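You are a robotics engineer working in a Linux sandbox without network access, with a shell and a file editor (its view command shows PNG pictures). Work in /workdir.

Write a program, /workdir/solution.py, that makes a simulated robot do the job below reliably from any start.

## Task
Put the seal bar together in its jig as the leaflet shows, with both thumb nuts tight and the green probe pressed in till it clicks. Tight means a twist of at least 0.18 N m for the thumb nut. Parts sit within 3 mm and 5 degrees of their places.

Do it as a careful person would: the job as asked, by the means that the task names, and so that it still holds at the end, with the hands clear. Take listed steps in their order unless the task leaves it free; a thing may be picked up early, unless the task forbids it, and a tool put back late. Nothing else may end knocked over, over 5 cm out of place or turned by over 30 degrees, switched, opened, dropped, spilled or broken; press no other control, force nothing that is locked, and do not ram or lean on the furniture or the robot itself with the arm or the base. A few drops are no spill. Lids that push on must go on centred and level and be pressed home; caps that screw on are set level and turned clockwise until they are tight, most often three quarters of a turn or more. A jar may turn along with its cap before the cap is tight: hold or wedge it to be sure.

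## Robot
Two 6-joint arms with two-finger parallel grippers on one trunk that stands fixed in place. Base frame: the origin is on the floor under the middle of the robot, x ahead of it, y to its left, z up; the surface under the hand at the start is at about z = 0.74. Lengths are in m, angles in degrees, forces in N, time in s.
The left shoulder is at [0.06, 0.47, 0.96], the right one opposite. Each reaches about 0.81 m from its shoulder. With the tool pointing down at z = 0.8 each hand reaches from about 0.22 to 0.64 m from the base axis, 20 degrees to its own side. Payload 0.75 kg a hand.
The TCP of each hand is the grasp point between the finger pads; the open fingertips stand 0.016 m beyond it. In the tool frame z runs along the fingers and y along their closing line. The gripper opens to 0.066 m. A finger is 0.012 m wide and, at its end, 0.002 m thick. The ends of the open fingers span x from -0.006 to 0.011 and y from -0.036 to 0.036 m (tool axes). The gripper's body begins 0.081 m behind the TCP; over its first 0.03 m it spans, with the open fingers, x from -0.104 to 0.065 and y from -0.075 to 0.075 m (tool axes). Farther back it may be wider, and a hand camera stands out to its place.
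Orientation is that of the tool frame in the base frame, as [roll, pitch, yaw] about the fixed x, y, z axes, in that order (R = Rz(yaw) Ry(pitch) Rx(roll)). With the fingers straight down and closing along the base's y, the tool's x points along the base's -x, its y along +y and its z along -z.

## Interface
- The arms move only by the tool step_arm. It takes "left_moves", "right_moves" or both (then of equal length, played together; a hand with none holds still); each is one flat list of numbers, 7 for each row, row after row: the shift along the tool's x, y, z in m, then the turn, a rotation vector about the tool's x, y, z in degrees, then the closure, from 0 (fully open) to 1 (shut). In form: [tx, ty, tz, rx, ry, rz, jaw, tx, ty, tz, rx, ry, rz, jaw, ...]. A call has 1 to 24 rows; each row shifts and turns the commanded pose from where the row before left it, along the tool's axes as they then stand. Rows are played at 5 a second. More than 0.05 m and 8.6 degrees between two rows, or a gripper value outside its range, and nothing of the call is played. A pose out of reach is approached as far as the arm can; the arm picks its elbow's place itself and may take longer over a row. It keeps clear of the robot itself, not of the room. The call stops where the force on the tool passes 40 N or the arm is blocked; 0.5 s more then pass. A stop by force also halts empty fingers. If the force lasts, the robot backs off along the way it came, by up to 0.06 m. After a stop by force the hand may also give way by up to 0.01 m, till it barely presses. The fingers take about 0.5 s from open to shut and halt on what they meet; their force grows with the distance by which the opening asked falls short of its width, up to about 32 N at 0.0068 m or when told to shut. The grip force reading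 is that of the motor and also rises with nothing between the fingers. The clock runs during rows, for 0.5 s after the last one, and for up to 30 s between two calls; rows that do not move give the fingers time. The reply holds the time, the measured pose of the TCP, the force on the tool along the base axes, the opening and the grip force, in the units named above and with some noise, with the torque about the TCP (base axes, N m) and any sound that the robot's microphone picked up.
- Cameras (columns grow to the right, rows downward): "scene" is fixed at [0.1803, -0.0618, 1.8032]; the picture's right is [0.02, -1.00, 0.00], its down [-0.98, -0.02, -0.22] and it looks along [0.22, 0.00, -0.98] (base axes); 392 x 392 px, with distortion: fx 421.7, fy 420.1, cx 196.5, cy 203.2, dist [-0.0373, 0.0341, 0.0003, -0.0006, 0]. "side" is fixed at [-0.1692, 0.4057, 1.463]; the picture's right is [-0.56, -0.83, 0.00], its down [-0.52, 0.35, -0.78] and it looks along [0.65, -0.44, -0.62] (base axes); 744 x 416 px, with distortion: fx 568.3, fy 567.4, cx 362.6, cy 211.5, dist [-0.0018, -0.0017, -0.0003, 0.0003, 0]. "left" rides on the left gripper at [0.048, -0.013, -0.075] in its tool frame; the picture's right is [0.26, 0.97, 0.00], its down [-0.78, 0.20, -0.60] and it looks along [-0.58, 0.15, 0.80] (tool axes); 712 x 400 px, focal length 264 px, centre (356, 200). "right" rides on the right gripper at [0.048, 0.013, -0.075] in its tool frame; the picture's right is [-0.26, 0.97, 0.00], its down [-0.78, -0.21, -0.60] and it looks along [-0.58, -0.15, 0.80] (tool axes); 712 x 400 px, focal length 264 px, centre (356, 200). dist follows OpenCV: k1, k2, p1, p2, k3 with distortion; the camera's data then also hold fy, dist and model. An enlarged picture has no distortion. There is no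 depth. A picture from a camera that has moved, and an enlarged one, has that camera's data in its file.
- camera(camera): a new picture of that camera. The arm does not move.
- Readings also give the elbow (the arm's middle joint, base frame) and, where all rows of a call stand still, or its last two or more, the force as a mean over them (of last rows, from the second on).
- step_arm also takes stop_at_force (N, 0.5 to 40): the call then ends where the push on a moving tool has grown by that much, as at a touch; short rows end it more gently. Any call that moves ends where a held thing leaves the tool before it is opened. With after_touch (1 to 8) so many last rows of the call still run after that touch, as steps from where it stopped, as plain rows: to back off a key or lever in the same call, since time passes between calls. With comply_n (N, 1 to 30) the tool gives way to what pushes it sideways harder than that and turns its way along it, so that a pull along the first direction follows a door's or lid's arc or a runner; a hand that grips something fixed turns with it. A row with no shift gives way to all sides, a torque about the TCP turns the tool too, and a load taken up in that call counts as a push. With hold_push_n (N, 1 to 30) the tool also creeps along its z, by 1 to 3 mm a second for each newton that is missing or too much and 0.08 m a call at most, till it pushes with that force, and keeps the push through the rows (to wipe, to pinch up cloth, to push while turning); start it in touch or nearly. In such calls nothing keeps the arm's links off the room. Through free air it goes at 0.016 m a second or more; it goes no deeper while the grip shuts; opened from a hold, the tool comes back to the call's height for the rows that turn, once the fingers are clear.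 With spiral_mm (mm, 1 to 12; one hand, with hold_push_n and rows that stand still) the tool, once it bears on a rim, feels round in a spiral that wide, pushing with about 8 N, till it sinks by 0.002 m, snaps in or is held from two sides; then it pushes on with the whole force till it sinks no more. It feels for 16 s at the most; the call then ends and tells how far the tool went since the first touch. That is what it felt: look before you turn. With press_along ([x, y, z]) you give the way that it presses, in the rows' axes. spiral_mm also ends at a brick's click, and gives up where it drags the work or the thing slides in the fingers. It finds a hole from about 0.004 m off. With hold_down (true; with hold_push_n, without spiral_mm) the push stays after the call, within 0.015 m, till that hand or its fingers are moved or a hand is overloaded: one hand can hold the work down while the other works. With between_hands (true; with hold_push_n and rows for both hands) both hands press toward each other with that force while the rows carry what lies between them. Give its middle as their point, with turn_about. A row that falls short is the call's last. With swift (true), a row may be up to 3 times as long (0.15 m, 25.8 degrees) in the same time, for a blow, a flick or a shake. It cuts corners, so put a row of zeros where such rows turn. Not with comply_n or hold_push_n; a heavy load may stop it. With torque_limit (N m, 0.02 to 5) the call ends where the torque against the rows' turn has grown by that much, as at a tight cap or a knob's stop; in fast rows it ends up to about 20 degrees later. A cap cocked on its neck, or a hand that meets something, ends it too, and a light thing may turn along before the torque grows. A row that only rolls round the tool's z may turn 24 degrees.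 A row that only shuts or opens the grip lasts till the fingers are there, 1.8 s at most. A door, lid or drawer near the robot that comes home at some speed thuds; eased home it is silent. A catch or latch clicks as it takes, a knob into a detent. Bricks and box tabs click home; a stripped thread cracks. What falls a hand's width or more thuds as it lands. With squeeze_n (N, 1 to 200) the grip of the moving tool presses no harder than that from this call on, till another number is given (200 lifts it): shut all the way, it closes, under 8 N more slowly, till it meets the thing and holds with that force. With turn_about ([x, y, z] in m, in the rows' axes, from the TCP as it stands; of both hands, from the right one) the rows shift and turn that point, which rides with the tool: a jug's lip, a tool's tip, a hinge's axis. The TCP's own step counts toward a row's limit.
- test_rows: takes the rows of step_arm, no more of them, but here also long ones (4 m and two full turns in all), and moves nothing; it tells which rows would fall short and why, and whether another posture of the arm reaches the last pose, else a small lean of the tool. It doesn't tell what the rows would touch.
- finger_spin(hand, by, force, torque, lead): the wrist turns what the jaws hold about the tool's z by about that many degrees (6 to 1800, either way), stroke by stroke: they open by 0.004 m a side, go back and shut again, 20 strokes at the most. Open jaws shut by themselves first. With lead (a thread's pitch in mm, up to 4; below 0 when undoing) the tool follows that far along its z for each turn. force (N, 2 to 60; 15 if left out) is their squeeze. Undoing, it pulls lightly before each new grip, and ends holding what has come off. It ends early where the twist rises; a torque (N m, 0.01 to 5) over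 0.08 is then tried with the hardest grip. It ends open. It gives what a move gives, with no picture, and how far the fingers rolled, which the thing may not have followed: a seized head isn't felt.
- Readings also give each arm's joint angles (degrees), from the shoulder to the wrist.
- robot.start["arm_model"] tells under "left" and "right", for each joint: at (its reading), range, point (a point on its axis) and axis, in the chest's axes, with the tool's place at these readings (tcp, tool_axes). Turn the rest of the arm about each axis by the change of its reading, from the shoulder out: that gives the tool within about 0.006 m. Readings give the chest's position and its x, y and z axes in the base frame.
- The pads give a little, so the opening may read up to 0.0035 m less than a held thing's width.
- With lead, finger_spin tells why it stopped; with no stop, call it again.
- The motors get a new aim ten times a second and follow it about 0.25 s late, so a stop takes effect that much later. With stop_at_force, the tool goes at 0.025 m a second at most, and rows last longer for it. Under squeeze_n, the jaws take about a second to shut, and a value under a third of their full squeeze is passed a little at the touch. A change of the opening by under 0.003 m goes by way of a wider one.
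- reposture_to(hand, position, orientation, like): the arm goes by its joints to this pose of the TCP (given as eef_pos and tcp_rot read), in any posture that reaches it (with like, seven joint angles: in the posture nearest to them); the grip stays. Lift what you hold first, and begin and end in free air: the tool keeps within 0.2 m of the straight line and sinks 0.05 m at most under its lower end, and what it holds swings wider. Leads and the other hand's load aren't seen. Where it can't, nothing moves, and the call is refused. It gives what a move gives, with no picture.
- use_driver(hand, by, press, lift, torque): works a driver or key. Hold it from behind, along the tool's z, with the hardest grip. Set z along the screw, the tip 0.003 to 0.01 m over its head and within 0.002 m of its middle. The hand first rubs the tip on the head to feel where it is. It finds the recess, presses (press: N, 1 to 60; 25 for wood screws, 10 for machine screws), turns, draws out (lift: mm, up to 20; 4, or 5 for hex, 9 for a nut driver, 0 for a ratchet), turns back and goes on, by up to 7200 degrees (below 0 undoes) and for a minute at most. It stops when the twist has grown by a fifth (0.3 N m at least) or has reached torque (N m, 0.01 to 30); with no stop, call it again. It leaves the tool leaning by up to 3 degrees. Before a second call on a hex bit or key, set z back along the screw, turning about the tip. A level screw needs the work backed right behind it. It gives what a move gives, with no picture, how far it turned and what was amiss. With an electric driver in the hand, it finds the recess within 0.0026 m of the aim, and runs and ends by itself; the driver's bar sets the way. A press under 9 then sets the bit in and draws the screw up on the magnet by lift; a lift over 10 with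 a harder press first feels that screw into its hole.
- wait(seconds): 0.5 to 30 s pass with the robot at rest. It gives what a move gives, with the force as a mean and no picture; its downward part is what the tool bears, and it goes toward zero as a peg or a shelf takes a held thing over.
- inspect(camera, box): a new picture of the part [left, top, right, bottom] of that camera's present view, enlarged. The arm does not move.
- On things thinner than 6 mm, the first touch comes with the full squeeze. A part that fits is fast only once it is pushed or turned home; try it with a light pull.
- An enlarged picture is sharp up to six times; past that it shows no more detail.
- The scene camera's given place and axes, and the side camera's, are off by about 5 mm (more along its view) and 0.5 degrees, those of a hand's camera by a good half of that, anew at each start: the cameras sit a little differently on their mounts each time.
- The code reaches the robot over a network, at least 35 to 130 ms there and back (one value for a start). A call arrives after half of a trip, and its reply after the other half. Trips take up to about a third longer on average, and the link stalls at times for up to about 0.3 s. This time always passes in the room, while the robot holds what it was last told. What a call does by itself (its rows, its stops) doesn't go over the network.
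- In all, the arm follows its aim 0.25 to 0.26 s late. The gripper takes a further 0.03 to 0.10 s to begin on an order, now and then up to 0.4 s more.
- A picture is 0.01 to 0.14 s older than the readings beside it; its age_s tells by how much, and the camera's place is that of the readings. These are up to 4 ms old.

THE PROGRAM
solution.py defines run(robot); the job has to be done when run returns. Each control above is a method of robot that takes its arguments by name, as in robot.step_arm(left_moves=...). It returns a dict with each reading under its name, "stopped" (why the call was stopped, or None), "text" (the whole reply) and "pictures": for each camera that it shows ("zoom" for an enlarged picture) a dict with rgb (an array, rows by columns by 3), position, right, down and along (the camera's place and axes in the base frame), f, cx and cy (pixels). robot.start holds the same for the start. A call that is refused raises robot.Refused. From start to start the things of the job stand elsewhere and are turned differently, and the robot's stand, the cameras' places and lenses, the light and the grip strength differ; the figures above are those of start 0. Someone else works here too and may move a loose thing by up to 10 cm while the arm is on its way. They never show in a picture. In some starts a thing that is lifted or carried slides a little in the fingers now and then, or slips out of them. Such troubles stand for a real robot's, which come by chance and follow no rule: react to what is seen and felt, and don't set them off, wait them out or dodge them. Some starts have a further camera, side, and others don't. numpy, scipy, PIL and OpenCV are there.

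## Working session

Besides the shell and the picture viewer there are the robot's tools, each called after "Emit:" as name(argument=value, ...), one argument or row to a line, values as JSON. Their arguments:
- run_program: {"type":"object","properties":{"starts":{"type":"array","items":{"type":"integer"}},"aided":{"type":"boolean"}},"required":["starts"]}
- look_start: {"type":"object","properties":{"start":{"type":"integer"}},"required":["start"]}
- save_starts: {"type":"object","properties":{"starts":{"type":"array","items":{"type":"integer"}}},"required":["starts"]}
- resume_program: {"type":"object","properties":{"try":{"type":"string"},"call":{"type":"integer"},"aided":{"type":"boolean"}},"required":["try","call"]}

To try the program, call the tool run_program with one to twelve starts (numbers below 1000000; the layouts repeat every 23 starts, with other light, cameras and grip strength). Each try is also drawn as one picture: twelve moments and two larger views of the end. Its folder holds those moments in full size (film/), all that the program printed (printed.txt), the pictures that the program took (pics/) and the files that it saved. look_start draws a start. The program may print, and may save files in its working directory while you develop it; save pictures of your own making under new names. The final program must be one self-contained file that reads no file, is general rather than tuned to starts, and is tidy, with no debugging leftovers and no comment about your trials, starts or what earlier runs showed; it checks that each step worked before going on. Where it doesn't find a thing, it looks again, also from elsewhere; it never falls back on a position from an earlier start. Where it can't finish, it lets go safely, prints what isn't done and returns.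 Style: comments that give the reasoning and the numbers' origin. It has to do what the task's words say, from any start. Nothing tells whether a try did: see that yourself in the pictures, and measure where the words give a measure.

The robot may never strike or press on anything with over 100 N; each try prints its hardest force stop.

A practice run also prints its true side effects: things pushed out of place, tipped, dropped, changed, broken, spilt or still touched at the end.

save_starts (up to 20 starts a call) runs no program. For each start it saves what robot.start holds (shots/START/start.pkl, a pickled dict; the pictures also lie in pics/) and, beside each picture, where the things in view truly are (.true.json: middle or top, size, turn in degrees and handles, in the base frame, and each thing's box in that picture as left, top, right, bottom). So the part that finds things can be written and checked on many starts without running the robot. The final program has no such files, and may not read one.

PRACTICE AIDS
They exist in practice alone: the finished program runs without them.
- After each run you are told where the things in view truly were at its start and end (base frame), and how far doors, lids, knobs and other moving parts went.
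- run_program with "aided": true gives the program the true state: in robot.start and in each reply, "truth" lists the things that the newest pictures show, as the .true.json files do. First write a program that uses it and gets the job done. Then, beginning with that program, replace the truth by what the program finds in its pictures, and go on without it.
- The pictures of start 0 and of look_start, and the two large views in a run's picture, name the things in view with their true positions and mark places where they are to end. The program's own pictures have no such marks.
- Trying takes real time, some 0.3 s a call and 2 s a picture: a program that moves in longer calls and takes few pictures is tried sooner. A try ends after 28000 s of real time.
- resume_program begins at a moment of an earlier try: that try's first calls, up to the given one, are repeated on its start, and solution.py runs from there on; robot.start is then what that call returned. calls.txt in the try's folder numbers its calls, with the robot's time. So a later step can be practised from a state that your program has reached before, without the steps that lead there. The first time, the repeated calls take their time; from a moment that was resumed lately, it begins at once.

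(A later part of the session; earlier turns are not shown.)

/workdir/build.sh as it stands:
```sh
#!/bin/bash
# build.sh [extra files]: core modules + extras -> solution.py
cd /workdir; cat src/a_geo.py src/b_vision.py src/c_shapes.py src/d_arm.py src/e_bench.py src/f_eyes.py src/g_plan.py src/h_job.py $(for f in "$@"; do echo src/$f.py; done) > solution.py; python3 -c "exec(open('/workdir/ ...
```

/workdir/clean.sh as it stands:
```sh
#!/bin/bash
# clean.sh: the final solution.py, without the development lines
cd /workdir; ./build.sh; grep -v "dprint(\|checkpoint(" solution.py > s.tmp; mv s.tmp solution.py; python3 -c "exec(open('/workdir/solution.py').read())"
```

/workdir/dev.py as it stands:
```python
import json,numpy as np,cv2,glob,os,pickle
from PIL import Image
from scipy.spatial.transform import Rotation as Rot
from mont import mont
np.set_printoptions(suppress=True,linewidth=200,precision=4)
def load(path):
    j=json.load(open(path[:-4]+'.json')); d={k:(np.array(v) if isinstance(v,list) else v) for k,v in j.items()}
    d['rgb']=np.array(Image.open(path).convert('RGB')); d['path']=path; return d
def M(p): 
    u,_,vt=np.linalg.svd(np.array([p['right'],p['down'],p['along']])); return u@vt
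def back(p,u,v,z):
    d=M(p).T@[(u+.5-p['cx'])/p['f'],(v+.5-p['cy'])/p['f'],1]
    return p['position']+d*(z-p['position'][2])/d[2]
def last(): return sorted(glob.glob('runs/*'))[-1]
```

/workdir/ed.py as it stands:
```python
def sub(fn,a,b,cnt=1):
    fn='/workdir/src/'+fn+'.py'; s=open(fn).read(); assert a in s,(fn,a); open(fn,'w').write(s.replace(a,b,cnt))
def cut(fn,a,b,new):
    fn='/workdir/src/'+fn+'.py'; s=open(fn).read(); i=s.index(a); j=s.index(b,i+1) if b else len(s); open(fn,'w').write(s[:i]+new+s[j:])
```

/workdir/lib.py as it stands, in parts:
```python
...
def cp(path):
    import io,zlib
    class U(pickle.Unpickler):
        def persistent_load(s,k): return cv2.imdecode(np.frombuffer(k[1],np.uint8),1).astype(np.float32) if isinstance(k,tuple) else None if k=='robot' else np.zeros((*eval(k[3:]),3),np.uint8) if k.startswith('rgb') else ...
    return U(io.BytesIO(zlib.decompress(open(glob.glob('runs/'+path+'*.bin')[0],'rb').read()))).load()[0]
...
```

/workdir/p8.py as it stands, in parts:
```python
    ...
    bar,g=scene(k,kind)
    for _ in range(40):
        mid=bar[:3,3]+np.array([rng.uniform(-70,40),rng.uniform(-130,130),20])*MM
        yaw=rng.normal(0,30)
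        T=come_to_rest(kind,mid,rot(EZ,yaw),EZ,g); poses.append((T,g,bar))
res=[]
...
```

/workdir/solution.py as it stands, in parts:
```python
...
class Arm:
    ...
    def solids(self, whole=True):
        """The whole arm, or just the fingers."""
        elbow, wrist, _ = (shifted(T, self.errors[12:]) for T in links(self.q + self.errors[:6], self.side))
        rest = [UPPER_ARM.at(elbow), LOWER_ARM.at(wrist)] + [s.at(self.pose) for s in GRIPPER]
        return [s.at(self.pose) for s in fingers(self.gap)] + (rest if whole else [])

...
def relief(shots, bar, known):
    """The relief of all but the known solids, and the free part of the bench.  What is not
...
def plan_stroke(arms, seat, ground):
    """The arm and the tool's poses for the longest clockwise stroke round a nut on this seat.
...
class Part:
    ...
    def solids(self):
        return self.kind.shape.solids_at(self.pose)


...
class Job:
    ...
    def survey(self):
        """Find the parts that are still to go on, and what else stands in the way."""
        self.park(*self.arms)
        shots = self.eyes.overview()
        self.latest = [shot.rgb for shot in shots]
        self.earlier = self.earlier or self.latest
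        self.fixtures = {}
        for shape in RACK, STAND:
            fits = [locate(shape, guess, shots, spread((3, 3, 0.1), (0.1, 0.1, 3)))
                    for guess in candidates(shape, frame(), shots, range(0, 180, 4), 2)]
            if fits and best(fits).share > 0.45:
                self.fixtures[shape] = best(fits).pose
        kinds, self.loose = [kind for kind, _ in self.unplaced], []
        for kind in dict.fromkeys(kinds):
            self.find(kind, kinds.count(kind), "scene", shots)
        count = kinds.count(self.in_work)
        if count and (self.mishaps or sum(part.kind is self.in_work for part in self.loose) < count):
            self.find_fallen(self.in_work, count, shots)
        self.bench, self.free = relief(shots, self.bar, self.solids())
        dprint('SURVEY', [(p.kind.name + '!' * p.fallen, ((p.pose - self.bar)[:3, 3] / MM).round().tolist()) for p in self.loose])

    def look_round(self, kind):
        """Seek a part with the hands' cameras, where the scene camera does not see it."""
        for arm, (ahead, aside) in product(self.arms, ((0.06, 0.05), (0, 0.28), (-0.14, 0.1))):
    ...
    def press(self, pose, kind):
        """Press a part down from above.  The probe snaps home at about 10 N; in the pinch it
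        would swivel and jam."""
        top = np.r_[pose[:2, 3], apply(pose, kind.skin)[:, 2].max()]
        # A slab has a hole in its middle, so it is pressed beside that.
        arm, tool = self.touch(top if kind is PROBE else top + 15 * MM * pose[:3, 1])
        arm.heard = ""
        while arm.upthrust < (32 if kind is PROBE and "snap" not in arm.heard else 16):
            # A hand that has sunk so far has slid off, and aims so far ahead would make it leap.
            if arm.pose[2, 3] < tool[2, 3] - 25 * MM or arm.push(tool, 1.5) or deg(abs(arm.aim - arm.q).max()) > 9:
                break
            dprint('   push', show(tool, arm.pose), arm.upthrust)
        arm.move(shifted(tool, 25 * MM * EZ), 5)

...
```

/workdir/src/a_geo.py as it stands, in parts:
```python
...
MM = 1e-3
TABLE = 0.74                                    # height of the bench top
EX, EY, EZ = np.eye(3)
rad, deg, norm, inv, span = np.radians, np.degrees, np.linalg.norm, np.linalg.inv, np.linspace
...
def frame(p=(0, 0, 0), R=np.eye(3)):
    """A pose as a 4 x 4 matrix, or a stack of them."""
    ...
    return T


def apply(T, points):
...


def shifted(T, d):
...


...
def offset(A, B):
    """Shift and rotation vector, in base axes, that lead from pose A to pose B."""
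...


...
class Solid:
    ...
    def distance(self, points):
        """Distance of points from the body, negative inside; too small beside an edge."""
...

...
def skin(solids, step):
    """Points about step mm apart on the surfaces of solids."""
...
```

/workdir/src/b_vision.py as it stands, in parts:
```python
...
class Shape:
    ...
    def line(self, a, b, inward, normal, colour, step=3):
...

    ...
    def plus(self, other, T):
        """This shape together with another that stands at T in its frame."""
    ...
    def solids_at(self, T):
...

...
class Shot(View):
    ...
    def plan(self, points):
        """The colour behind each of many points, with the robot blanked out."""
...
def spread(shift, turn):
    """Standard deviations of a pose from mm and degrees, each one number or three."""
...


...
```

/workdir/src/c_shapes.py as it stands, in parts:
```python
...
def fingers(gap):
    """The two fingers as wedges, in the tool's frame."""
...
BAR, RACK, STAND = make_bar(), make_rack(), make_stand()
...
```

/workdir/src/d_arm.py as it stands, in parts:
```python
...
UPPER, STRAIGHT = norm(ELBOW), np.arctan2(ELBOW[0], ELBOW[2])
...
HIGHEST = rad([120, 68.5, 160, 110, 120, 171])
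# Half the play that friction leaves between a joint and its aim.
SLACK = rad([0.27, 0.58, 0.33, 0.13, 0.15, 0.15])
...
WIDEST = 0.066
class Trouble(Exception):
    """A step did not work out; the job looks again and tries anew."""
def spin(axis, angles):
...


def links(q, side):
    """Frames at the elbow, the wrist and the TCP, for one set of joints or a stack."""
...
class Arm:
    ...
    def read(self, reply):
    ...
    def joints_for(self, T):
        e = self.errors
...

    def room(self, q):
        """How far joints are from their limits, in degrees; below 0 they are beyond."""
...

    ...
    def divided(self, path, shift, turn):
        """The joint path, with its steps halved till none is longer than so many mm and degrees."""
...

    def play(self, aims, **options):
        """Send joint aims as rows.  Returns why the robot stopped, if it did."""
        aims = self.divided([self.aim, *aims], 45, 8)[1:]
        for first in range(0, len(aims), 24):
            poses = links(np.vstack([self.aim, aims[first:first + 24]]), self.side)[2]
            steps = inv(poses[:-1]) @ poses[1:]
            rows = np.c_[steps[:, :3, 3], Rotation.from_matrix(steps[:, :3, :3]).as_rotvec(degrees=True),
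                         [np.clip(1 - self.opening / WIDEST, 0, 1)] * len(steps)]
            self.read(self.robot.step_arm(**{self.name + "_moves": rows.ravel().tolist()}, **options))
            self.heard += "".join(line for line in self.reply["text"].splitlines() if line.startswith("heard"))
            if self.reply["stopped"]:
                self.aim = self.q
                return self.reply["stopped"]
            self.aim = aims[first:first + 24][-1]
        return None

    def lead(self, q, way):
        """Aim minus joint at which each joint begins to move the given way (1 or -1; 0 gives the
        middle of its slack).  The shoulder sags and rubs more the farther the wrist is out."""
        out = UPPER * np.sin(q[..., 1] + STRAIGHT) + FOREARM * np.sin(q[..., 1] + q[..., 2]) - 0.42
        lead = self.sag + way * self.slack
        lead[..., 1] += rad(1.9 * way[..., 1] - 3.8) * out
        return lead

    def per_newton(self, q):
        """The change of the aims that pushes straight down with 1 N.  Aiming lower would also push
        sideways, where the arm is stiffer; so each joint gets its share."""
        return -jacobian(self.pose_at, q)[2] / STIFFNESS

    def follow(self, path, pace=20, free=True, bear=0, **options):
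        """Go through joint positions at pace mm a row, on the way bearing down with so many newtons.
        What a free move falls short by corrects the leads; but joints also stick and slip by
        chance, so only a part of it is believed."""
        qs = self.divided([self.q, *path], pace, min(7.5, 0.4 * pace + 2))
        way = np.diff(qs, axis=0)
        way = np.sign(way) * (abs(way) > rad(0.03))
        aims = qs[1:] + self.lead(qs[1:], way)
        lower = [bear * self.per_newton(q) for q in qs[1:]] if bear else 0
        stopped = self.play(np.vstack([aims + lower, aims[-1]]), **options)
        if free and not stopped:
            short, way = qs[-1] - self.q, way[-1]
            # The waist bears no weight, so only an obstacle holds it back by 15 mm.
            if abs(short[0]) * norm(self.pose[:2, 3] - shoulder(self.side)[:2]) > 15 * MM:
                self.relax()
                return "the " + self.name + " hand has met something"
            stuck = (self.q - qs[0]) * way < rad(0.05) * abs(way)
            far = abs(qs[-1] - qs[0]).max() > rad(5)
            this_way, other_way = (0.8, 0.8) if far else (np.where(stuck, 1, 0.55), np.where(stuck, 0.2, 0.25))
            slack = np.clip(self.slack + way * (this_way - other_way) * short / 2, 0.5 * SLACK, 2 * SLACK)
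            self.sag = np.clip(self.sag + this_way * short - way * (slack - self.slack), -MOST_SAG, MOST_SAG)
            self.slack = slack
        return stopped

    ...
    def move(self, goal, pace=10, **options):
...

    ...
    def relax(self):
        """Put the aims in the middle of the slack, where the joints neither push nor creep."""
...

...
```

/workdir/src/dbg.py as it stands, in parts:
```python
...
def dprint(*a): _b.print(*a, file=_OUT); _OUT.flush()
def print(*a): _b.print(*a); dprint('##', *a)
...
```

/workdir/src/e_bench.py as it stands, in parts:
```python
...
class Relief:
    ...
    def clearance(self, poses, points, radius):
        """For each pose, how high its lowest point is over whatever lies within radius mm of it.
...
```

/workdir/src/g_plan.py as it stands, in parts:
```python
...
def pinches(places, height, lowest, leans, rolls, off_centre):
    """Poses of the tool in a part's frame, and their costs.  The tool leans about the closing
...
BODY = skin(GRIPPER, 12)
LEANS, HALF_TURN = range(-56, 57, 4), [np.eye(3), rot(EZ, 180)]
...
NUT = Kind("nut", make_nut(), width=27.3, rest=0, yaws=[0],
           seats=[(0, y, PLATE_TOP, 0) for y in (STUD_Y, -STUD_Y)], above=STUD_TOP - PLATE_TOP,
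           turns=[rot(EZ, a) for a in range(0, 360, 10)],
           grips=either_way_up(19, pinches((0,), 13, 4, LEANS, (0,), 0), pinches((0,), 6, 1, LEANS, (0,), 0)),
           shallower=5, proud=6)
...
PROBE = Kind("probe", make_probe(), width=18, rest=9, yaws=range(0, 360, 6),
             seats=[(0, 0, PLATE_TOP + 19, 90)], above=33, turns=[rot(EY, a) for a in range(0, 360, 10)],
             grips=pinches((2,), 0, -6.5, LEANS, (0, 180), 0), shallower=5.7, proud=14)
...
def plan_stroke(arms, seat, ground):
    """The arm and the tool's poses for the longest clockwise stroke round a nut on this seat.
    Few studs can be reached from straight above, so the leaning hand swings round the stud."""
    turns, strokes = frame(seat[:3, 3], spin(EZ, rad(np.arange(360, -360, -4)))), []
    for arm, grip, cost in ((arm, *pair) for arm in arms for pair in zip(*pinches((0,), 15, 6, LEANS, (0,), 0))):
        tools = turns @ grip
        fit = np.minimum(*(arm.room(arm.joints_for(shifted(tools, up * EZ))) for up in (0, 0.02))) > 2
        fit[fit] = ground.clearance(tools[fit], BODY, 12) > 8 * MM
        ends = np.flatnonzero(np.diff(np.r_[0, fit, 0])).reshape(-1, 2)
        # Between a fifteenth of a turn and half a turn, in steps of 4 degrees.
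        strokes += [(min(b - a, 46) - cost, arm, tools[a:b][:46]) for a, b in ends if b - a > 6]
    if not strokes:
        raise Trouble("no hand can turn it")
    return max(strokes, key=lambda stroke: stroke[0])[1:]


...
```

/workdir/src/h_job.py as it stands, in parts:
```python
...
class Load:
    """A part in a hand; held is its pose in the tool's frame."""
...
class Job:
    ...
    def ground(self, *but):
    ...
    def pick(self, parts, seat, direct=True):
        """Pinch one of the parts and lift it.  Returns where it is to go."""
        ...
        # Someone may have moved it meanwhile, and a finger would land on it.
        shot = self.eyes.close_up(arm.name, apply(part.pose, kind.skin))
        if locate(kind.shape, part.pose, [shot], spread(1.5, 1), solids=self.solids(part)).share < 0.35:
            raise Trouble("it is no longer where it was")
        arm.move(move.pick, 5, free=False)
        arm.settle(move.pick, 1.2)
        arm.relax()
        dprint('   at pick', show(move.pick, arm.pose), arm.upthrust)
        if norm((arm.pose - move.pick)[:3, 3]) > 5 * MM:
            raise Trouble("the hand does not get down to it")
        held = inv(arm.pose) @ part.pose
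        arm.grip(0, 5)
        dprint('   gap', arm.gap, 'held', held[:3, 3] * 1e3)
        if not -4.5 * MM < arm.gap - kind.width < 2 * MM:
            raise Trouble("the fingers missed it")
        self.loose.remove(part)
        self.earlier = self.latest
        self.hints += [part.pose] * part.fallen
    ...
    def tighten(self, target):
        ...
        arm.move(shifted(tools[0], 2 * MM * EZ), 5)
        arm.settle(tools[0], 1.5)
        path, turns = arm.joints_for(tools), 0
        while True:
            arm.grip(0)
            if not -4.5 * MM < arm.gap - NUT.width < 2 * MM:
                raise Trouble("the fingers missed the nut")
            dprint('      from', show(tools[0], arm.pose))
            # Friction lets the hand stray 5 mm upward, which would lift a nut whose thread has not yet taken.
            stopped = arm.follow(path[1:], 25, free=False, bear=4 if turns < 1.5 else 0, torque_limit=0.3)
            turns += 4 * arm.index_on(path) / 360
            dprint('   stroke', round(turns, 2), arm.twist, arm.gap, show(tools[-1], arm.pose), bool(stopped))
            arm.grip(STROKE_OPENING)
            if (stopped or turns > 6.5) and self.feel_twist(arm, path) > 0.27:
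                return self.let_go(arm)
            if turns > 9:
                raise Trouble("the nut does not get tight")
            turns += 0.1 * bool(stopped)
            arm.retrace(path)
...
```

```bash
cd /workdir && ./clean.sh && head -95 runs/039_start101/printed.txt | cut -c1-220; ls runs/039_start101/pics
```

```text
== start
clock: 1524.4
right_eef_pos: [0.5238, -0.0906, 0.8189]
right_tcp_rot: [179.2, 2.3, 125.4]
right_contact_force: [-5.9, -4.8, 1.1]
right_moment: [-0.03, -0.03, 0.06]
right_finger_gap: 0.0245
right_finger_force: 33.6
right_joint angles: [40.1, 65.2, 0.0, 27.3, -2.3, 86.9, 94.8]
right joints allow a turn about the tool's z of: [80.0, -270.0]
[('thumb nut', [0.524, 0.016, 0.803], 0), ('thumb nut', [0.521, -0.087, 0.817], 1)]
== opened
clock: 1526.0
right_eef_pos: [0.5237, -0.0901, 0.8198]
right_tcp_rot: [179.3, 2.1, 125.3]
right_contact_force: [-13.2, -10.0, 0.3]
right_mean force: [-11.95, -10.09, 0.4]
right_moment: [0.0, -0.12, 0.09]
right_finger_gap: 0.0404
right_finger_force: 0.1
right_joint angles: [40.1, 65.5, 0.0, 26.5, -2.1, 87.4, 94.8]
right joints allow a turn about the tool's z of: [80.0, -270.0]
[('thumb nut', [0.524, 0.016, 0.803], 0), ('thumb nut', [0.503, -0.082, 0.808], 93)]
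[('thumb nut', [0.524, 0.016, 0.803], 0), ('thumb nut', [0.503, -0.082, 0.808], 93)]
== left before
clock: 1528.7
left_eef_pos: [0.2647, 0.4752, 1.0138]
left_tcp_rot: [-179.5, -0.1, 179.4]
left_joint angles: [-1.9, -28.7, 0.0, 126.0, 0.5, 82.9, -2.6]
right_eef_pos: [0.5239, -0.09, 0.8199]
right_tcp_rot: [179.2, 2.1, 125.3]
right_contact_force: [-4.8, -3.5, 0.6]
right_mean force: [-10.58, -8.83, 0.66]
right_moment: [-0.06, 0.03, 0.08]
right_finger_gap: 0.0404
right_finger_force: 0.1
right_joint angles: [40.0, 65.6, 0.0, 26.3, -2.1, 87.5, 94.8]
== reposture left
clock: 1529.6
left_eef_pos: [0.2642, 0.4751, 1.0131]
left_tcp_rot: [-179.5, -0.3, 179.4]
left_joint angles: [-1.9, -28.7, 0.0, 126.1, 0.5, 82.9, -2.6]
right_eef_pos: [0.524, -0.09, 0.8198]
right_tcp_rot: [179.2, 2.1, 125.2]
right_contact_force: [-4.3, -3.4, 1.0]
right_moment: [-0.08, 0.01, 0.08]
right_finger_gap: 0.0404
right_finger_force: 0.1
right_joint angles: [40.0, 65.6, 0.0, 26.3, -2.1, 87.5, 94.8]
== reposture left
clock: 1530.4
left_eef_pos: [0.2638, 0.4751, 1.0122]
left_tcp_rot: [-179.5, -0.5, 179.4]
left_joint angles: [-1.9, -28.7, 0.0, 126.3, 0.5, 82.9, -2.6]
right_eef_pos: [0.524, -0.09, 0.8198]
right_tcp_rot: [179.2, 2.1, 125.2]
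right_contact_force: [-3.4, -3.2, 1.0]
right_moment: [-0.08, 0.02, 0.05]
right_finger_gap: 0.0404
right_finger_force: 0.1
right_joint angles: [40.0, 65.6, 0.0, 26.3, -2.1, 87.5, 94.8]
== lifted
clock: 1531.6
right_eef_pos: [0.5077, -0.104, 0.8816]
right_tcp_rot: [-179.9, 2.2, 125.2]
right_contact_force: [14.1, 12.8, 0.2]
right_moment: [-0.05, 0.01, -0.03]
right_finger_gap: 0.0404
right_finger_force: 0.1
right_joint angles: [40.0, 54.6, 0.0, 36.1, -2.1, 89.5, 94.8]
right joints allow a turn about the tool's z of: [80.0, -270.0]
deficit mm 14.2343307155971
right hand would fall short: row 1 (row 1: the arm is stretched; short by 0.036 m and 0.0 degrees; no clear posture reaches the last pose from here; it does with the tool turned by [17.0, -25.0, 1.0] degrees about the ba
== reposture right
clock: 1532.5
right_eef_pos: [0.5047, -0.1069, 0.8705]
right_tcp_rot: [-178.3, 2.4, 125.3]
right_contact_force: [-12.6, -10.4, -1.0]
right_moment: [0.05, -0.09, 0.02]
right_finger_gap: 0.0404
right_finger_force: 0.0
right_joint angles: [40.0, 55.3, 0.0, 36.9, -2.2, 89.6, 94.8]
deficit mm 14.2343307155971
right hand would fall short: row 1 (row 1: the arm is stretched; short by 0.037 m and 0.0 degrees; no clear posture reaches the last pose from here; it does with the tool turned by [17.0, -24.0, 1.0] degrees about the ba
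deficit mm 15.142392247387226
== out
clock: 1533.8
right_eef_pos: [0.5147, -0.0983, 0.8715]
right_tcp_rot: [-178.0, 2.4, 124.9]
right_contact_force: [-6.7, -5.5, 0.6]
right_moment: [0.04, -0.05, -0.06]
right_finger_gap: 0.0404
right_finger_force: 0.0
right_joint angles: [40.0, 65.5, 0.0, 16.6, -2.2, 100.0, 94.7]
right hand out of reach, approached as far as the arm can: row 3 (row 3: joint 2 at its end (1 is at the shoulder); short by 0.003 m and 0.0 degrees)
970_right.json
970_right.png
971_zoom.json
971_zoom.png
973_right.json
973_right.png
974_zoom.json
974_zoom.png
976_right.json
976_right.png
977_zoom.json
977_zoom.png
```

```bash
cd /workdir && cat > q14.py <<'E'
from lib import *
np.set_printoptions(suppress=True,precision=1,linewidth=220)
# aim minus joints at park, before and after the arm's first stop
for d in sorted(glob.glob('runs/031*/log.pkl')):
    _,calls=pickle.load(open(d,'rb'))
    for name in ('left','right'):
        cs=[c for c in calls if c['name']==name]; st=[i for i,c in enumerate(cs) if c['stopped']]
        if not st: continue
        out=[]
        for part in (cs[:st[0]],cs[st[-1]+1:]):
            w=[c for c in part if deg(c['q'][1])>30 and not c['stopped']]
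            if len(w)>8:
                m=np.median([c['aim']-c['q'] for c in w],0); out.append('%s n%d'%(deg(m),len(w)))
        print(d.split('/')[1],name,*out)
E
python3 q14.py; cat > q15.py <<'E'
from lib import *
np.set_printoptions(suppress=True,precision=0,linewidth=220)
def stroke(arms, seat, ground, least):
    turns, strokes = frame(seat[:3, 3], spin(EZ, rad(np.arange(360, -360, -4)))), []
    for arm, grip, cost in ((arm, *pair) for arm in arms for pair in zip(*pinches((0,), 15, 6, LEANS, (0,), 0))):
        tools = turns @ grip
        qs=[arm.joints_for(shifted(tools, up * EZ)) for up in (0, 0.02)]
        fit = np.minimum(*(arm.room(q) for q in qs)) > 2
        fit &= np.minimum(qs[0][:,2],qs[1][:,2])>rad(least)
        fit[fit] = ground.clearance(tools[fit], BODY, 12) > 8 * MM
        ends = np.flatnonzero(np.diff(np.r_[0, fit, 0])).reshape(-1, 2)
        strokes += [(min(b - a, 46) - cost, arm, tools[a:b][:46]) for a, b in ends if b - a > 6]
    if not strokes: return 'none'
    _,arm,t=max(strokes,key=lambda s:s[0]); q=deg(arm.joints_for(t))
    return '%s %3d lean %2.0f el %2.0f sh %2.0f'%(arm.name[0],len(t)*4,deg(np.arccos(-t[0,2,2])),q[:,2].min(),q[:,1].max())
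for f in sorted(glob.glob('runs/03[1]*/cp_nut_standing*.bin')+glob.glob('runs/029*/cp_nut_standing*.bin')):
    j=cp(f[5:-4]); seat=j.bar@j.unplaced[0][1]; g=j.ground()
    print(f.split('/')[1],(seat[:2,3]*1e3),' | '.join(stroke(j.arms,seat,g,l) for l in (0,27,31)))
E
time python3 q15.py
```

```text
031_start47 left [ 0.2 -1.   0.2  0.1 -0.4  0.1] n153 [ 0.1  0.2 -0.5  0.1  0.4 -0. ] n100
031_start47 right [ 0.2 -0.7  0.7 -1.  -0.6  0.6] n295 [ 0.2 -0.3  0.3  0.7  0.   0.2] n73
031_start51 left [ 0.  -0.   0.2  0.4 -0.3 -0.1] n176 [ 0.3 -1.4  1.   0.  -0.7  0.4] n35
031_start51 right [ 0.  -1.1  0.7 -0.1 -0.4  0. ] n367 [ 0.3  0.4  0.  -0.4  0.3  0.9] n99
031_start54 left [ 0.2 -0.9  0.3  0.2 -0.4  0.3] n207 [ 0.1 -0.7  1.1 -0.1 -0.6  0.9] n54
031_start54 right [ 0.3 -1.2  2.6 -0.7 -1.2  0.7] n232 [ 0.2 -0.1  0.5 -0.1 -0.2  0.4] n71
031_start56 left [ 0.1 -1.   0.8 -0.5 -0.5  0.3] n240 [ 0.  -0.2  0.1 -0.1  0.3  0.7] n49
031_start57 left [-0.  -1.1  1.2 -0.2 -0.7  0.4] n296 [ 0.  -0.5  0.5  0.  -0.4  0.7] n55
031_start57 right [ 0.1 -0.9  1.4 -0.2 -0.8  0.1] n150 [ 0.4 -0.7  0.5 -0.1 -0.5  0.9] n70
031_start65 left [ 0.1 -1.1  0.9  0.3 -0.5  0.3] n413 [ 0.2 -0.   0.7  0.2 -0.1  0.6] n56
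031_start68 left [ 0.  -0.5  0.8  0.  -0.4 -0.1] n217 [ 0.2 -1.2  0.7  0.1 -0.6  0.5] n35
031_start68 right [-0.  -1.3  1.7  0.1 -1.1 -0.5] n406 [ 0.1 -0.1  0.6 -0.1 -0.5  0.8] n101
031_start78 left [ 0.1 -1.2  1.6 -0.5 -0.9  0.7] n244 [ 0.2 -1.2  0.5  0.3 -0.3 -0.1] n27
031_start78 right [ 0.1 -0.5  0.4  0.1 -0.2  0.1] n258 [-0.   0.6 -0.4  0.3  0.2  0.4] n86
029_start20 [477. -78.] r 184 lean  0 el 52 sh 53 | r 184 lean  0 el 52 sh 53 | r 184 lean  0 el 52 sh 53
029_start20 [479.  26.] l 152 lean 24 el 29 sh 66 | l 152 lean 24 el 29 sh 66 | l 152 lean 32 el 33 sh 65
029_start21 [526. -88.] r 160 lean 20 el 29 sh 66 | r 160 lean 24 el 30 sh 66 | r 160 lean 32 el 33 sh 66
029_start21 [526.  16.] l 120 lean 36 el 35 sh 65 | l 120 lean 36 el 35 sh 65 | l 120 lean 36 el 35 sh 65
029_start48 [465. 162.] l 184 lean  8 el 69 sh 44 | l 184 lean  8 el 69 sh 44 | l 184 lean  8 el 69 sh 44
029_start48 [465.  58.] l 184 lean  0 el 39 sh 60 | l 184 lean  0 el 39 sh 60 | l 184 lean  0 el 39 sh 60
029_start49 [469.  14.] l 152 lean 24 el 29 sh 66 | l 152 lean 28 el 31 sh 66 | l 152 lean 32 el 33 sh 65
029_start49 [468. -90.] r 184 lean  0 el 50 sh 54 | r 184 lean  0 el 50 sh 54 | r 184 lean  0 el 50 sh 54
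029_start50 [527.  14.] l 120 lean 36 el 33 sh 66 | l 120 lean 36 el 33 sh 66 | l 120 lean 36 el 33 sh 66
029_start50 [527.  14.] l 120 lean 36 el 33 sh 66 | l 120 lean 36 el 33 sh 66 | l 120 lean 36 el 33 sh 66
029_start50 [526. -90.] r 160 lean 20 el 29 sh 66 | r 160 lean 24 el 30 sh 66 | r 160 lean 32 el 32 sh 66
029_start55 [536.   8.] l 116 lean 40 el 37 sh 65 | l 116 lean 40 el 37 sh 65 | l 116 lean 40 el 37 sh 65
029_start55 [534. -96.] r 176 lean  8 el 26 sh 66 | r 168 lean 12 el 30 sh 65 | r 164 lean 20 el 34 sh 63
029_start58 [532. 121.] l 184 lean 12 el 28 sh 66 | l 184 lean 12 el 31 sh 64 | l 176 lean 12 el 34 sh 63
029_start58 [533.  17.] l 104 lean 36 el 36 sh 65 | l 104 lean 36 el 36 sh 65 | l 104 lean 36 el 36 sh 65
029_start61 [567. 169.] l 184 lean  4 el 26 sh 66 | l 172 lean  8 el 30 sh 65 | l 168 lean 24 el 33 sh 65
029_start61 [566.  65.] l 112 lean 40 el 35 sh 66 | l 112 lean 40 el 35 sh 66 | l 112 lean 40 el 35 sh 66
031_start47 [576. -35.] r  96 lean 44 el 39 sh 65 | r  96 lean 44 el 39 sh 65 | r  96 lean 44 el 39 sh 65
031_start47 [575.  69.] l 116 lean 40 el 36 sh 65 | l 116 lean 40 el 36 sh 65 | l 116 lean 40 el 36 sh 65
031_start51 [572.  16.] l  84 lean 44 el 37 sh 66 | l  84 lean 44 el 37 sh 66 | l  84 lean 44 el 37 sh 66
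031_start51 [573. -88.] r 128 lean 32 el 31 sh 66 | r 128 lean 32 el 31 sh 66 | r 128 lean 36 el 35 sh 65
031_start54 [575.  54.] l 116 lean 36 el 34 sh 66 | l 116 lean 36 el 34 sh 66 | l 116 lean 36 el 34 sh 66
031_start54 [575. -50.] r  96 lean 44 el 37 sh 66 | r  96 lean 44 el 37 sh 66 | r  96 lean 44 el 37 sh 66
031_start56 [520. 115.] l 184 lean  0 el 33 sh 63 | l 184 lean  0 el 33 sh 63 | l 184 lean  4 el 34 sh 63
031_start56 [520.  11.] l 112 lean 40 el 36 sh 66 | l 112 lean 40 el 36 sh 66 | l 112 lean 40 el 36 sh 66
031_start57 [526.  72.] l 144 lean 32 el 32 sh 66 | l 144 lean 32 el 32 sh 66 | l 144 lean 36 el 34 sh 66
031_start57 [526. -32.] r 124 lean 32 el 32 sh 66 | r 124 lean 32 el 32 sh 66 | r 124 lean 36 el 36 sh 65
031_start65 [582. 108.] l 140 lean 28 el 31 sh 66 | l 140 lean 28 el 31 sh 66 | l 140 lean 32 el 34 sh 65
031_start65 [583.   4.] l  84 lean 44 el 38 sh 66 | l  84 lean 44 el 38 sh 66 | l  84 lean 44 el 38 sh 66
031_start68 [586.  18.] l  72 lean 48 el 38 sh 66 | l  72 lean 48 el 38 sh 66 | l  72 lean 48 el 38 sh 66
031_start68 [586. -86.] r 124 lean 32 el 32 sh 66 | r 124 lean 32 el 32 sh 66 | r 124 lean 36 el 36 sh 65
031_start78 [525.   7.] l 120 lean 40 el 36 sh 66 | l 120 lean 40 el 36 sh 66 | l 120 lean 40 el 36 sh 66
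031_start78 [526. -97.] r 184 lean  4 el 26 sh 66 | r 172 lean 12 el 30 sh 64 | r 168 lean 28 el 33 sh 65
real	0m11.478s
user	0m11.387s
sys	0m0.123s
```

```bash
cd /workdir && sed -n 1,40p src/a_geo.py && cat > e40.py <<'E'
from ed import *
sub('d_arm','''# Half the play that friction''','''# The aims lead the joints, but must stay short of a straight elbow and of the ranges' ends.
LOWEST_AIM = rad([-174, -103, deg(STRAIGHT) + 5, -174, -104, -174])
HIGHEST_AIM = rad([174, 69.7, 177, 174, 125, 174])
# Half the play that friction''')
cut('d_arm','    def play(self, aims','    def lead(self','''    def play(self, aims, **options):
        """Send joint aims as rows.  Returns why the robot stopped, if it did."""
        aims = self.divided([self.aim, *np.clip(aims, LOWEST_AIM, HIGHEST_AIM)], 45, 8)[1:]
        for first in range(0, len(aims), 24):
            poses = links(np.vstack([self.aim, aims[first:first + 24]]), self.side)[2]
            steps = inv(poses[:-1]) @ poses[1:]
            rows = np.c_[steps[:, :3, 3], Rotation.from_matrix(steps[:, :3, :3]).as_rotvec(degrees=True),
                         [np.clip(1 - self.opening / WIDEST, 0, 1)] * len(steps)]
            self.read(self.robot.step_arm(**{self.name + "_moves": rows.ravel().tolist()}, **options))
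            self.heard += "".join(line for line in self.reply["text"].splitlines() if line.startswith("heard"))
            stopped = self.reply["stopped"]
            if stopped and "torque" in stopped:
                self.aim = self.q
                return stopped
            if stopped or "hand out of reach" in self.reply["text"]:
                self.take_command()
                left = offset(*links(np.array([self.aim, aims[-1]]), self.side)[2])
                return stopped or ("a move falls short" if norm(left / spread(15, 5)) > 1 else None)
            self.aim = aims[first:first + 24][-1]
        return None

    def take_command(self):
        """Rows count from the commanded pose, which the robot alters when it stops or falls short.
        So that pose is set outright, to where the hand is; if that is refused it is about there anyway."""
        self.aim = np.clip(self.q + self.lead(self.q, np.zeros(6)), LOWEST_AIM, HIGHEST_AIM)
        T = links(self.aim, self.side)[2]
        angles = Rotation.from_matrix(T[:3, :3]).as_euler("xyz", degrees=True)
        with suppress(self.robot.Refused):
            self.read(self.robot.reposture_to(hand=self.name, position=T[:3, 3].tolist(), orientation=angles.tolist(),
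                                              like=list(self.reply[self.name + "_joint angles"])))
        dprint('   TAKE COMMAND', self.name, deg(self.aim), deg(self.q))

''')
sub('d_arm','''            short, way = qs[-1] - self.q, way[-1]
''','''            # An aim that could not be given in full is no fault of the leads.
            short, way = qs[-1] - self.q + self.aim - aims[-1], way[-1]
''')
sub('d_arm','''                self.relax()
                return "the " + self.name + " hand has met something"''','''                self.sag = np.r_[0, self.sag[1:]]
                self.take_command()
                return "the " + self.name + " hand has met something"''')
sub('g_plan','''        fit = np.minimum(*(arm.room(arm.joints_for(shifted(tools, up * EZ))) for up in (0, 0.02))) > 2
''','''        joints = arm.joints_for(np.array([tools, shifted(tools, 20 * MM * EZ)]).reshape(-1, 4, 4))
        # With its elbow at 30 degrees the arm has 8 mm of reach to spare, and still gives way to the stud.
        fit = ((arm.room(joints) > 2) & (joints[:, 2] > rad(30))).reshape(2, -1).all(0)
''')
sub('h_job','''            # Friction lets the hand stray 5 mm upward, which would lift a nut whose thread has not yet taken.
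            stopped = arm.follow(path[1:], 25, free=False, bear=4 if turns < 1.5 else 0, torque_limit=0.3)
''','''            # Friction lets the hand stray 10 mm upward, and 7 mm lift a nut off till its thread has taken.
            # So in the first turns it bears down with 10 N, which is worth 17 mm.
            gripped, loose = arm.pose, turns < 1.5
            stopped = arm.follow(path[1:], 25, free=False, bear=10 * loose, torque_limit=0.3)
            if loose and (arm.pose - gripped)[2, 3] > 5 * MM:
                self.load, self.standing = Load(arm, NUT, inv(gripped) @ shifted(target, NUT.proud * EZ)), []
                raise Trouble("the nut has come up with the hand")
''')
sub('h_job','''        if norm((arm.pose - move.pick)[:3, 3]) > 5 * MM:
''','''        # Where something keeps the hand up again and again, a shallow pinch is worth a try.
        if norm((arm.pose - move.pick)[:3, 3]) > min(5 + self.mishaps, 8) * MM:
''')
E
python3 e40.py; grep -n "def spread" -A6 src/a_geo.py; grep -n "def offset" -A6 src/a_geo.py; grep -n "fixtures" src/*.py | grep -v "^src/x"
```

```text
"""Put the seal bar together: two heaters, the clamp, the plate, two thumb nuts and the probe.

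The arms are soft and their readings are millimetres off, while the holes have 1 mm of play.
So everything is measured in pictures, by fitting the things' edges, and always against the
bar: the scene camera finds the parts, a hand's camera measures the part that it is to pinch,
and the other hand watches as it goes on.  Each part is checked on its seat before the next is
fetched.  When a step fails, the hands are taken away, the bench is surveyed and it is tried anew.

Lengths are in m unless a comment or a factor MM says otherwise; angles in calls are in degrees.
"""
from copy import copy
from functools import cached_property
from itertools import product

import numpy as np
import cv2
from scipy.spatial import ConvexHull
from scipy.spatial.transform import Rotation

MM = 1e-3
TABLE = 0.74                                    # height of the bench top
EX, EY, EZ = np.eye(3)
rad, deg, norm, inv, span = np.radians, np.degrees, np.linalg.norm, np.linalg.inv, np.linspace


# ---------------------------------------------------------------- geometry

def unit(v):
    v = np.asarray(v, float)
    return v / norm(v, axis=-1, keepdims=True)


def rot(axis, angle):
    """Rotation matrix about a unit axis; the angle in degrees."""
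    x, y, z = axis
    k = np.array([[0, -z, y], [z, 0, -x], [-y, x, 0]])
    return np.eye(3) + np.sin(rad(angle)) * k + (1 - np.cos(rad(angle))) * k @ k


def frame(p=(0, 0, 0), R=np.eye(3)):
61:def offset(A, B):
62-    """Shift and rotation vector, in base axes, that lead from pose A to pose B."""
63-    return np.r_[B[:3, 3] - A[:3, 3], Rotation.from_matrix(B[:3, :3] @ A[:3, :3].T).as_rotvec()]
64-
65-
66-def between(A, B, t):
67-    return twist(offset(A, B) * t, A[:3, 3]) @ A
src/h_job.py:62:        self.fixtures = {}                      # the poses of the rack and the stand
src/h_job.py:77:        fixed = [solid for shape, pose in self.fixtures.items() for solid in shape.solids_at(pose)]
src/h_job.py:110:            if kind is HEATER and RACK in self.fixtures and norm((guess - self.fixtures[RACK])[:2, 3]) < 0.06:
src/h_job.py:175:        self.fixtures = {}
src/h_job.py:180:                self.fixtures[shape] = best(fits).pose
```

```bash
cd /workdir && sed -i 's/^from copy import copy/from contextlib import suppress\nfrom copy import copy/' src/a_geo.py && grep -n "spread" src/a_geo.py src/b_vision.py | head -3 && cat > q16.py <<'E'
from lib import *
np.set_printoptions(suppress=True,precision=0,linewidth=220)
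pts=skin(fingers(0.03),3)
for f in sorted(glob.glob('runs/03[1]*/cp_left1_*.bin')+glob.glob('runs/029*/cp_left1_*.bin')+glob.glob('runs/025*/cp_left1_*.bin')):
    j=cp(f[5:-4]); j.mishaps=0; j.standing=[]
    parts=[p for p in j.loose if p.kind is PROBE]; seat=j.bar@j.unplaced[0][1]
    if not parts or STAND not in j.fixtures: print(f,'no probe/stand'); continue
    S=STAND.solids_at(j.fixtures[STAND]); out=[]
    for up in (0,5):
        if up: j.bench=j.bench.plus(STAND.solids_at(shifted(j.fixtures[STAND],up*MM*EZ)))
        m,p=j.plan(parts,seat,True)
        if m is None: out.append('NONE'); continue
        d=min(s.distance(apply(m.pick,pts)).min() for s in S)
        out.append('%s mark %2.0f %s lean %2.0f tipz %4.1f stand %4.1f'%(m.arm.name[0],m.mark,'direct' if m.target is seat else 'detour',deg(np.arccos(-m.pick[2,2])),(apply(m.pick,pts)[:,2].min()-TABLE)*1e3,d*1e3))
        if d>0.012: break
    print(f.split('/')[1],' | '.join(out))
E
time python3 q16.py
```

```text
src/b_vision.py:250:def spread(shift, turn):
025_start25 l mark 36 direct lean 12 tipz  2.5 stand 133.3
025_start26 l mark 36 direct lean 24 tipz  2.5 stand 295.2
025_start29 r mark 36 direct lean 28 tipz  2.5 stand  4.6 | r mark 36 direct lean 24 tipz  2.5 stand  6.9
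025_start36 r mark 32 direct lean 22 tipz  0.9 stand 101.6
025_start37 r mark 35 direct lean 16 tipz  2.5 stand 44.7
025_start38 r mark 35 detour lean 32 tipz  2.5 stand 45.6
025_start39 r mark 26 direct lean 16 tipz  0.9 stand 21.5
025_start40 r mark 36 direct lean 12 tipz  2.5 stand 24.1
025_start41 l mark 26 direct lean 19 tipz  0.9 stand 272.1
029_start20 r mark 37 direct lean 20 tipz  2.5 stand 152.2
029_start21 r mark 36 direct lean 24 tipz  2.5 stand 59.8
029_start48 l mark 36 direct lean 12 tipz  2.5 stand 134.1
029_start49 l mark 36 direct lean 24 tipz  2.5 stand 290.4
029_start50 r mark 36 direct lean 24 tipz  2.5 stand 119.2
029_start55 r mark 36 direct lean 24 tipz  2.5 stand 59.6
029_start58 r mark 24 direct lean 19 tipz  0.9 stand 130.7
029_start61 r mark 35 detour lean 28 tipz  2.5 stand 44.8
031_start47 r mark 31 direct lean 24 tipz  2.5 stand 156.7
031_start51 r mark 36 direct lean 28 tipz  2.5 stand 71.1
031_start54 r mark 35 direct lean 24 tipz  2.5 stand 43.1
031_start56 r mark 30 direct lean 28 tipz  2.5 stand  2.0 | r mark 28 direct lean 24 tipz  3.6 stand  5.3
031_start57 r mark 36 direct lean 24 tipz  2.5 stand 38.9
031_start65 r mark 30 direct lean 24 tipz  2.5 stand 80.8
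031_start68 r mark 33 direct lean 24 tipz  2.5 stand 10.2 | r mark 33 direct lean 24 tipz  2.5 stand 10.2
031_start78 r mark 37 direct lean 20 tipz  2.5 stand 60.5
real	0m11.815s
user	0m11.723s
sys	0m0.188s
```

```bash
cd /workdir && sed -i 's/for up in (0,5):/for up in (0,7):/; s#glob.glob(.runs/03\[1\]\*/cp_left1_\*.bin.)+glob.glob(.runs/029\*/cp_left1_\*.bin.)+glob.glob(.runs/025\*/cp_left1_\*.bin.)#glob.glob("runs/031_start56/cp_left1_*.bin")+glob.glob("runs/025_start29/cp_left1_*.bin")#' q16.py && python3 q16.py && cat > e41.py <<'E'
from ed import *
sub('h_job','''        self.bench, self.free = relief(shots, self.bar, self.solids())
''','''        self.bench, self.free = relief(shots, self.bar, self.solids())
        if STAND in self.fixtures:
            # The probe may lie right behind it, and the fingers' heels are known less well than their tips.
            self.bench = self.bench.plus(STAND.solids_at(shifted(self.fixtures[STAND], 7 * MM * EZ)))
''')
E
python3 e41.py && ./clean.sh && awk 'length>120' solution.py | head; cat > q17.py <<'E'
from lib import *
for f in sorted(glob.glob('runs/031*/cp_nut_standing*.bin')):
    j=cp(f[5:-4]); seat=j.bar@j.unplaced[0][1]
    arm,t=plan_stroke(j.arms,seat,j.ground()); q=deg(arm.joints_for(t))
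    print(f[5:],arm.name,len(t)*4,round(deg(np.arccos(-t[0,2,2]))),q[:,2].min().round(),q[:,1].max().round())
E
python3 q17.py
```

```text
025_start29 r mark 36 direct lean 28 tipz  2.5 stand  4.6 | r mark 36 direct lean 24 tipz  2.5 stand  6.9
031_start56 r mark 30 direct lean 28 tipz  2.5 stand  2.0 | r mark 26 direct lean 24 tipz  5.6 stand  7.0
031_start47/cp_nut_standing_1001.bin right 96 44 39.0 65.0
031_start47/cp_nut_standing_673.bin left 116 40 36.0 65.0
031_start51/cp_nut_standing_624.bin left 84 44 37.0 66.0
031_start51/cp_nut_standing_905.bin right 128 36 35.0 65.0
031_start54/cp_nut_standing_674.bin left 116 36 34.0 66.0
031_start54/cp_nut_standing_902.bin right 96 44 37.0 66.0
031_start56/cp_nut_standing_430.bin left 184 0 33.0 63.0
031_start56/cp_nut_standing_625.bin left 112 40 36.0 66.0
031_start57/cp_nut_standing_498.bin left 144 32 32.0 66.0
031_start57/cp_nut_standing_725.bin right 124 32 32.0 66.0
031_start65/cp_nut_standing_672.bin left 140 32 34.0 65.0
031_start65/cp_nut_standing_954.bin left 84 44 38.0 66.0
031_start68/cp_nut_standing_643.bin left 72 48 38.0 66.0
031_start68/cp_nut_standing_958.bin right 124 32 32.0 66.0
031_start78/cp_nut_standing_486.bin left 120 40 36.0 66.0
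031_start78/cp_nut_standing_821.bin right 168 20 32.0 64.0
```

```bash
cd /workdir && cat > e42.py <<'E'
from ed import *
sub('h_job','self.fixtures[STAND], 7 * MM * EZ','self.fixtures[STAND], 6 * MM * EZ')
sub('h_job','''        while arm.upthrust < (32 if kind is PROBE and "snap" not in arm.heard else 16):
            # A hand''','''        for _ in range(40):
            if arm.upthrust >= (32 if kind is PROBE and "snap" not in arm.heard else 16):
                break
            # A hand''')
E
python3 e42.py && ./clean.sh && cp solution.py bak/solution_040.py && rm -rf bak/src_040 && cp -r src bak/src_040 && ./build.sh dbg
```

```text
(no output)
```

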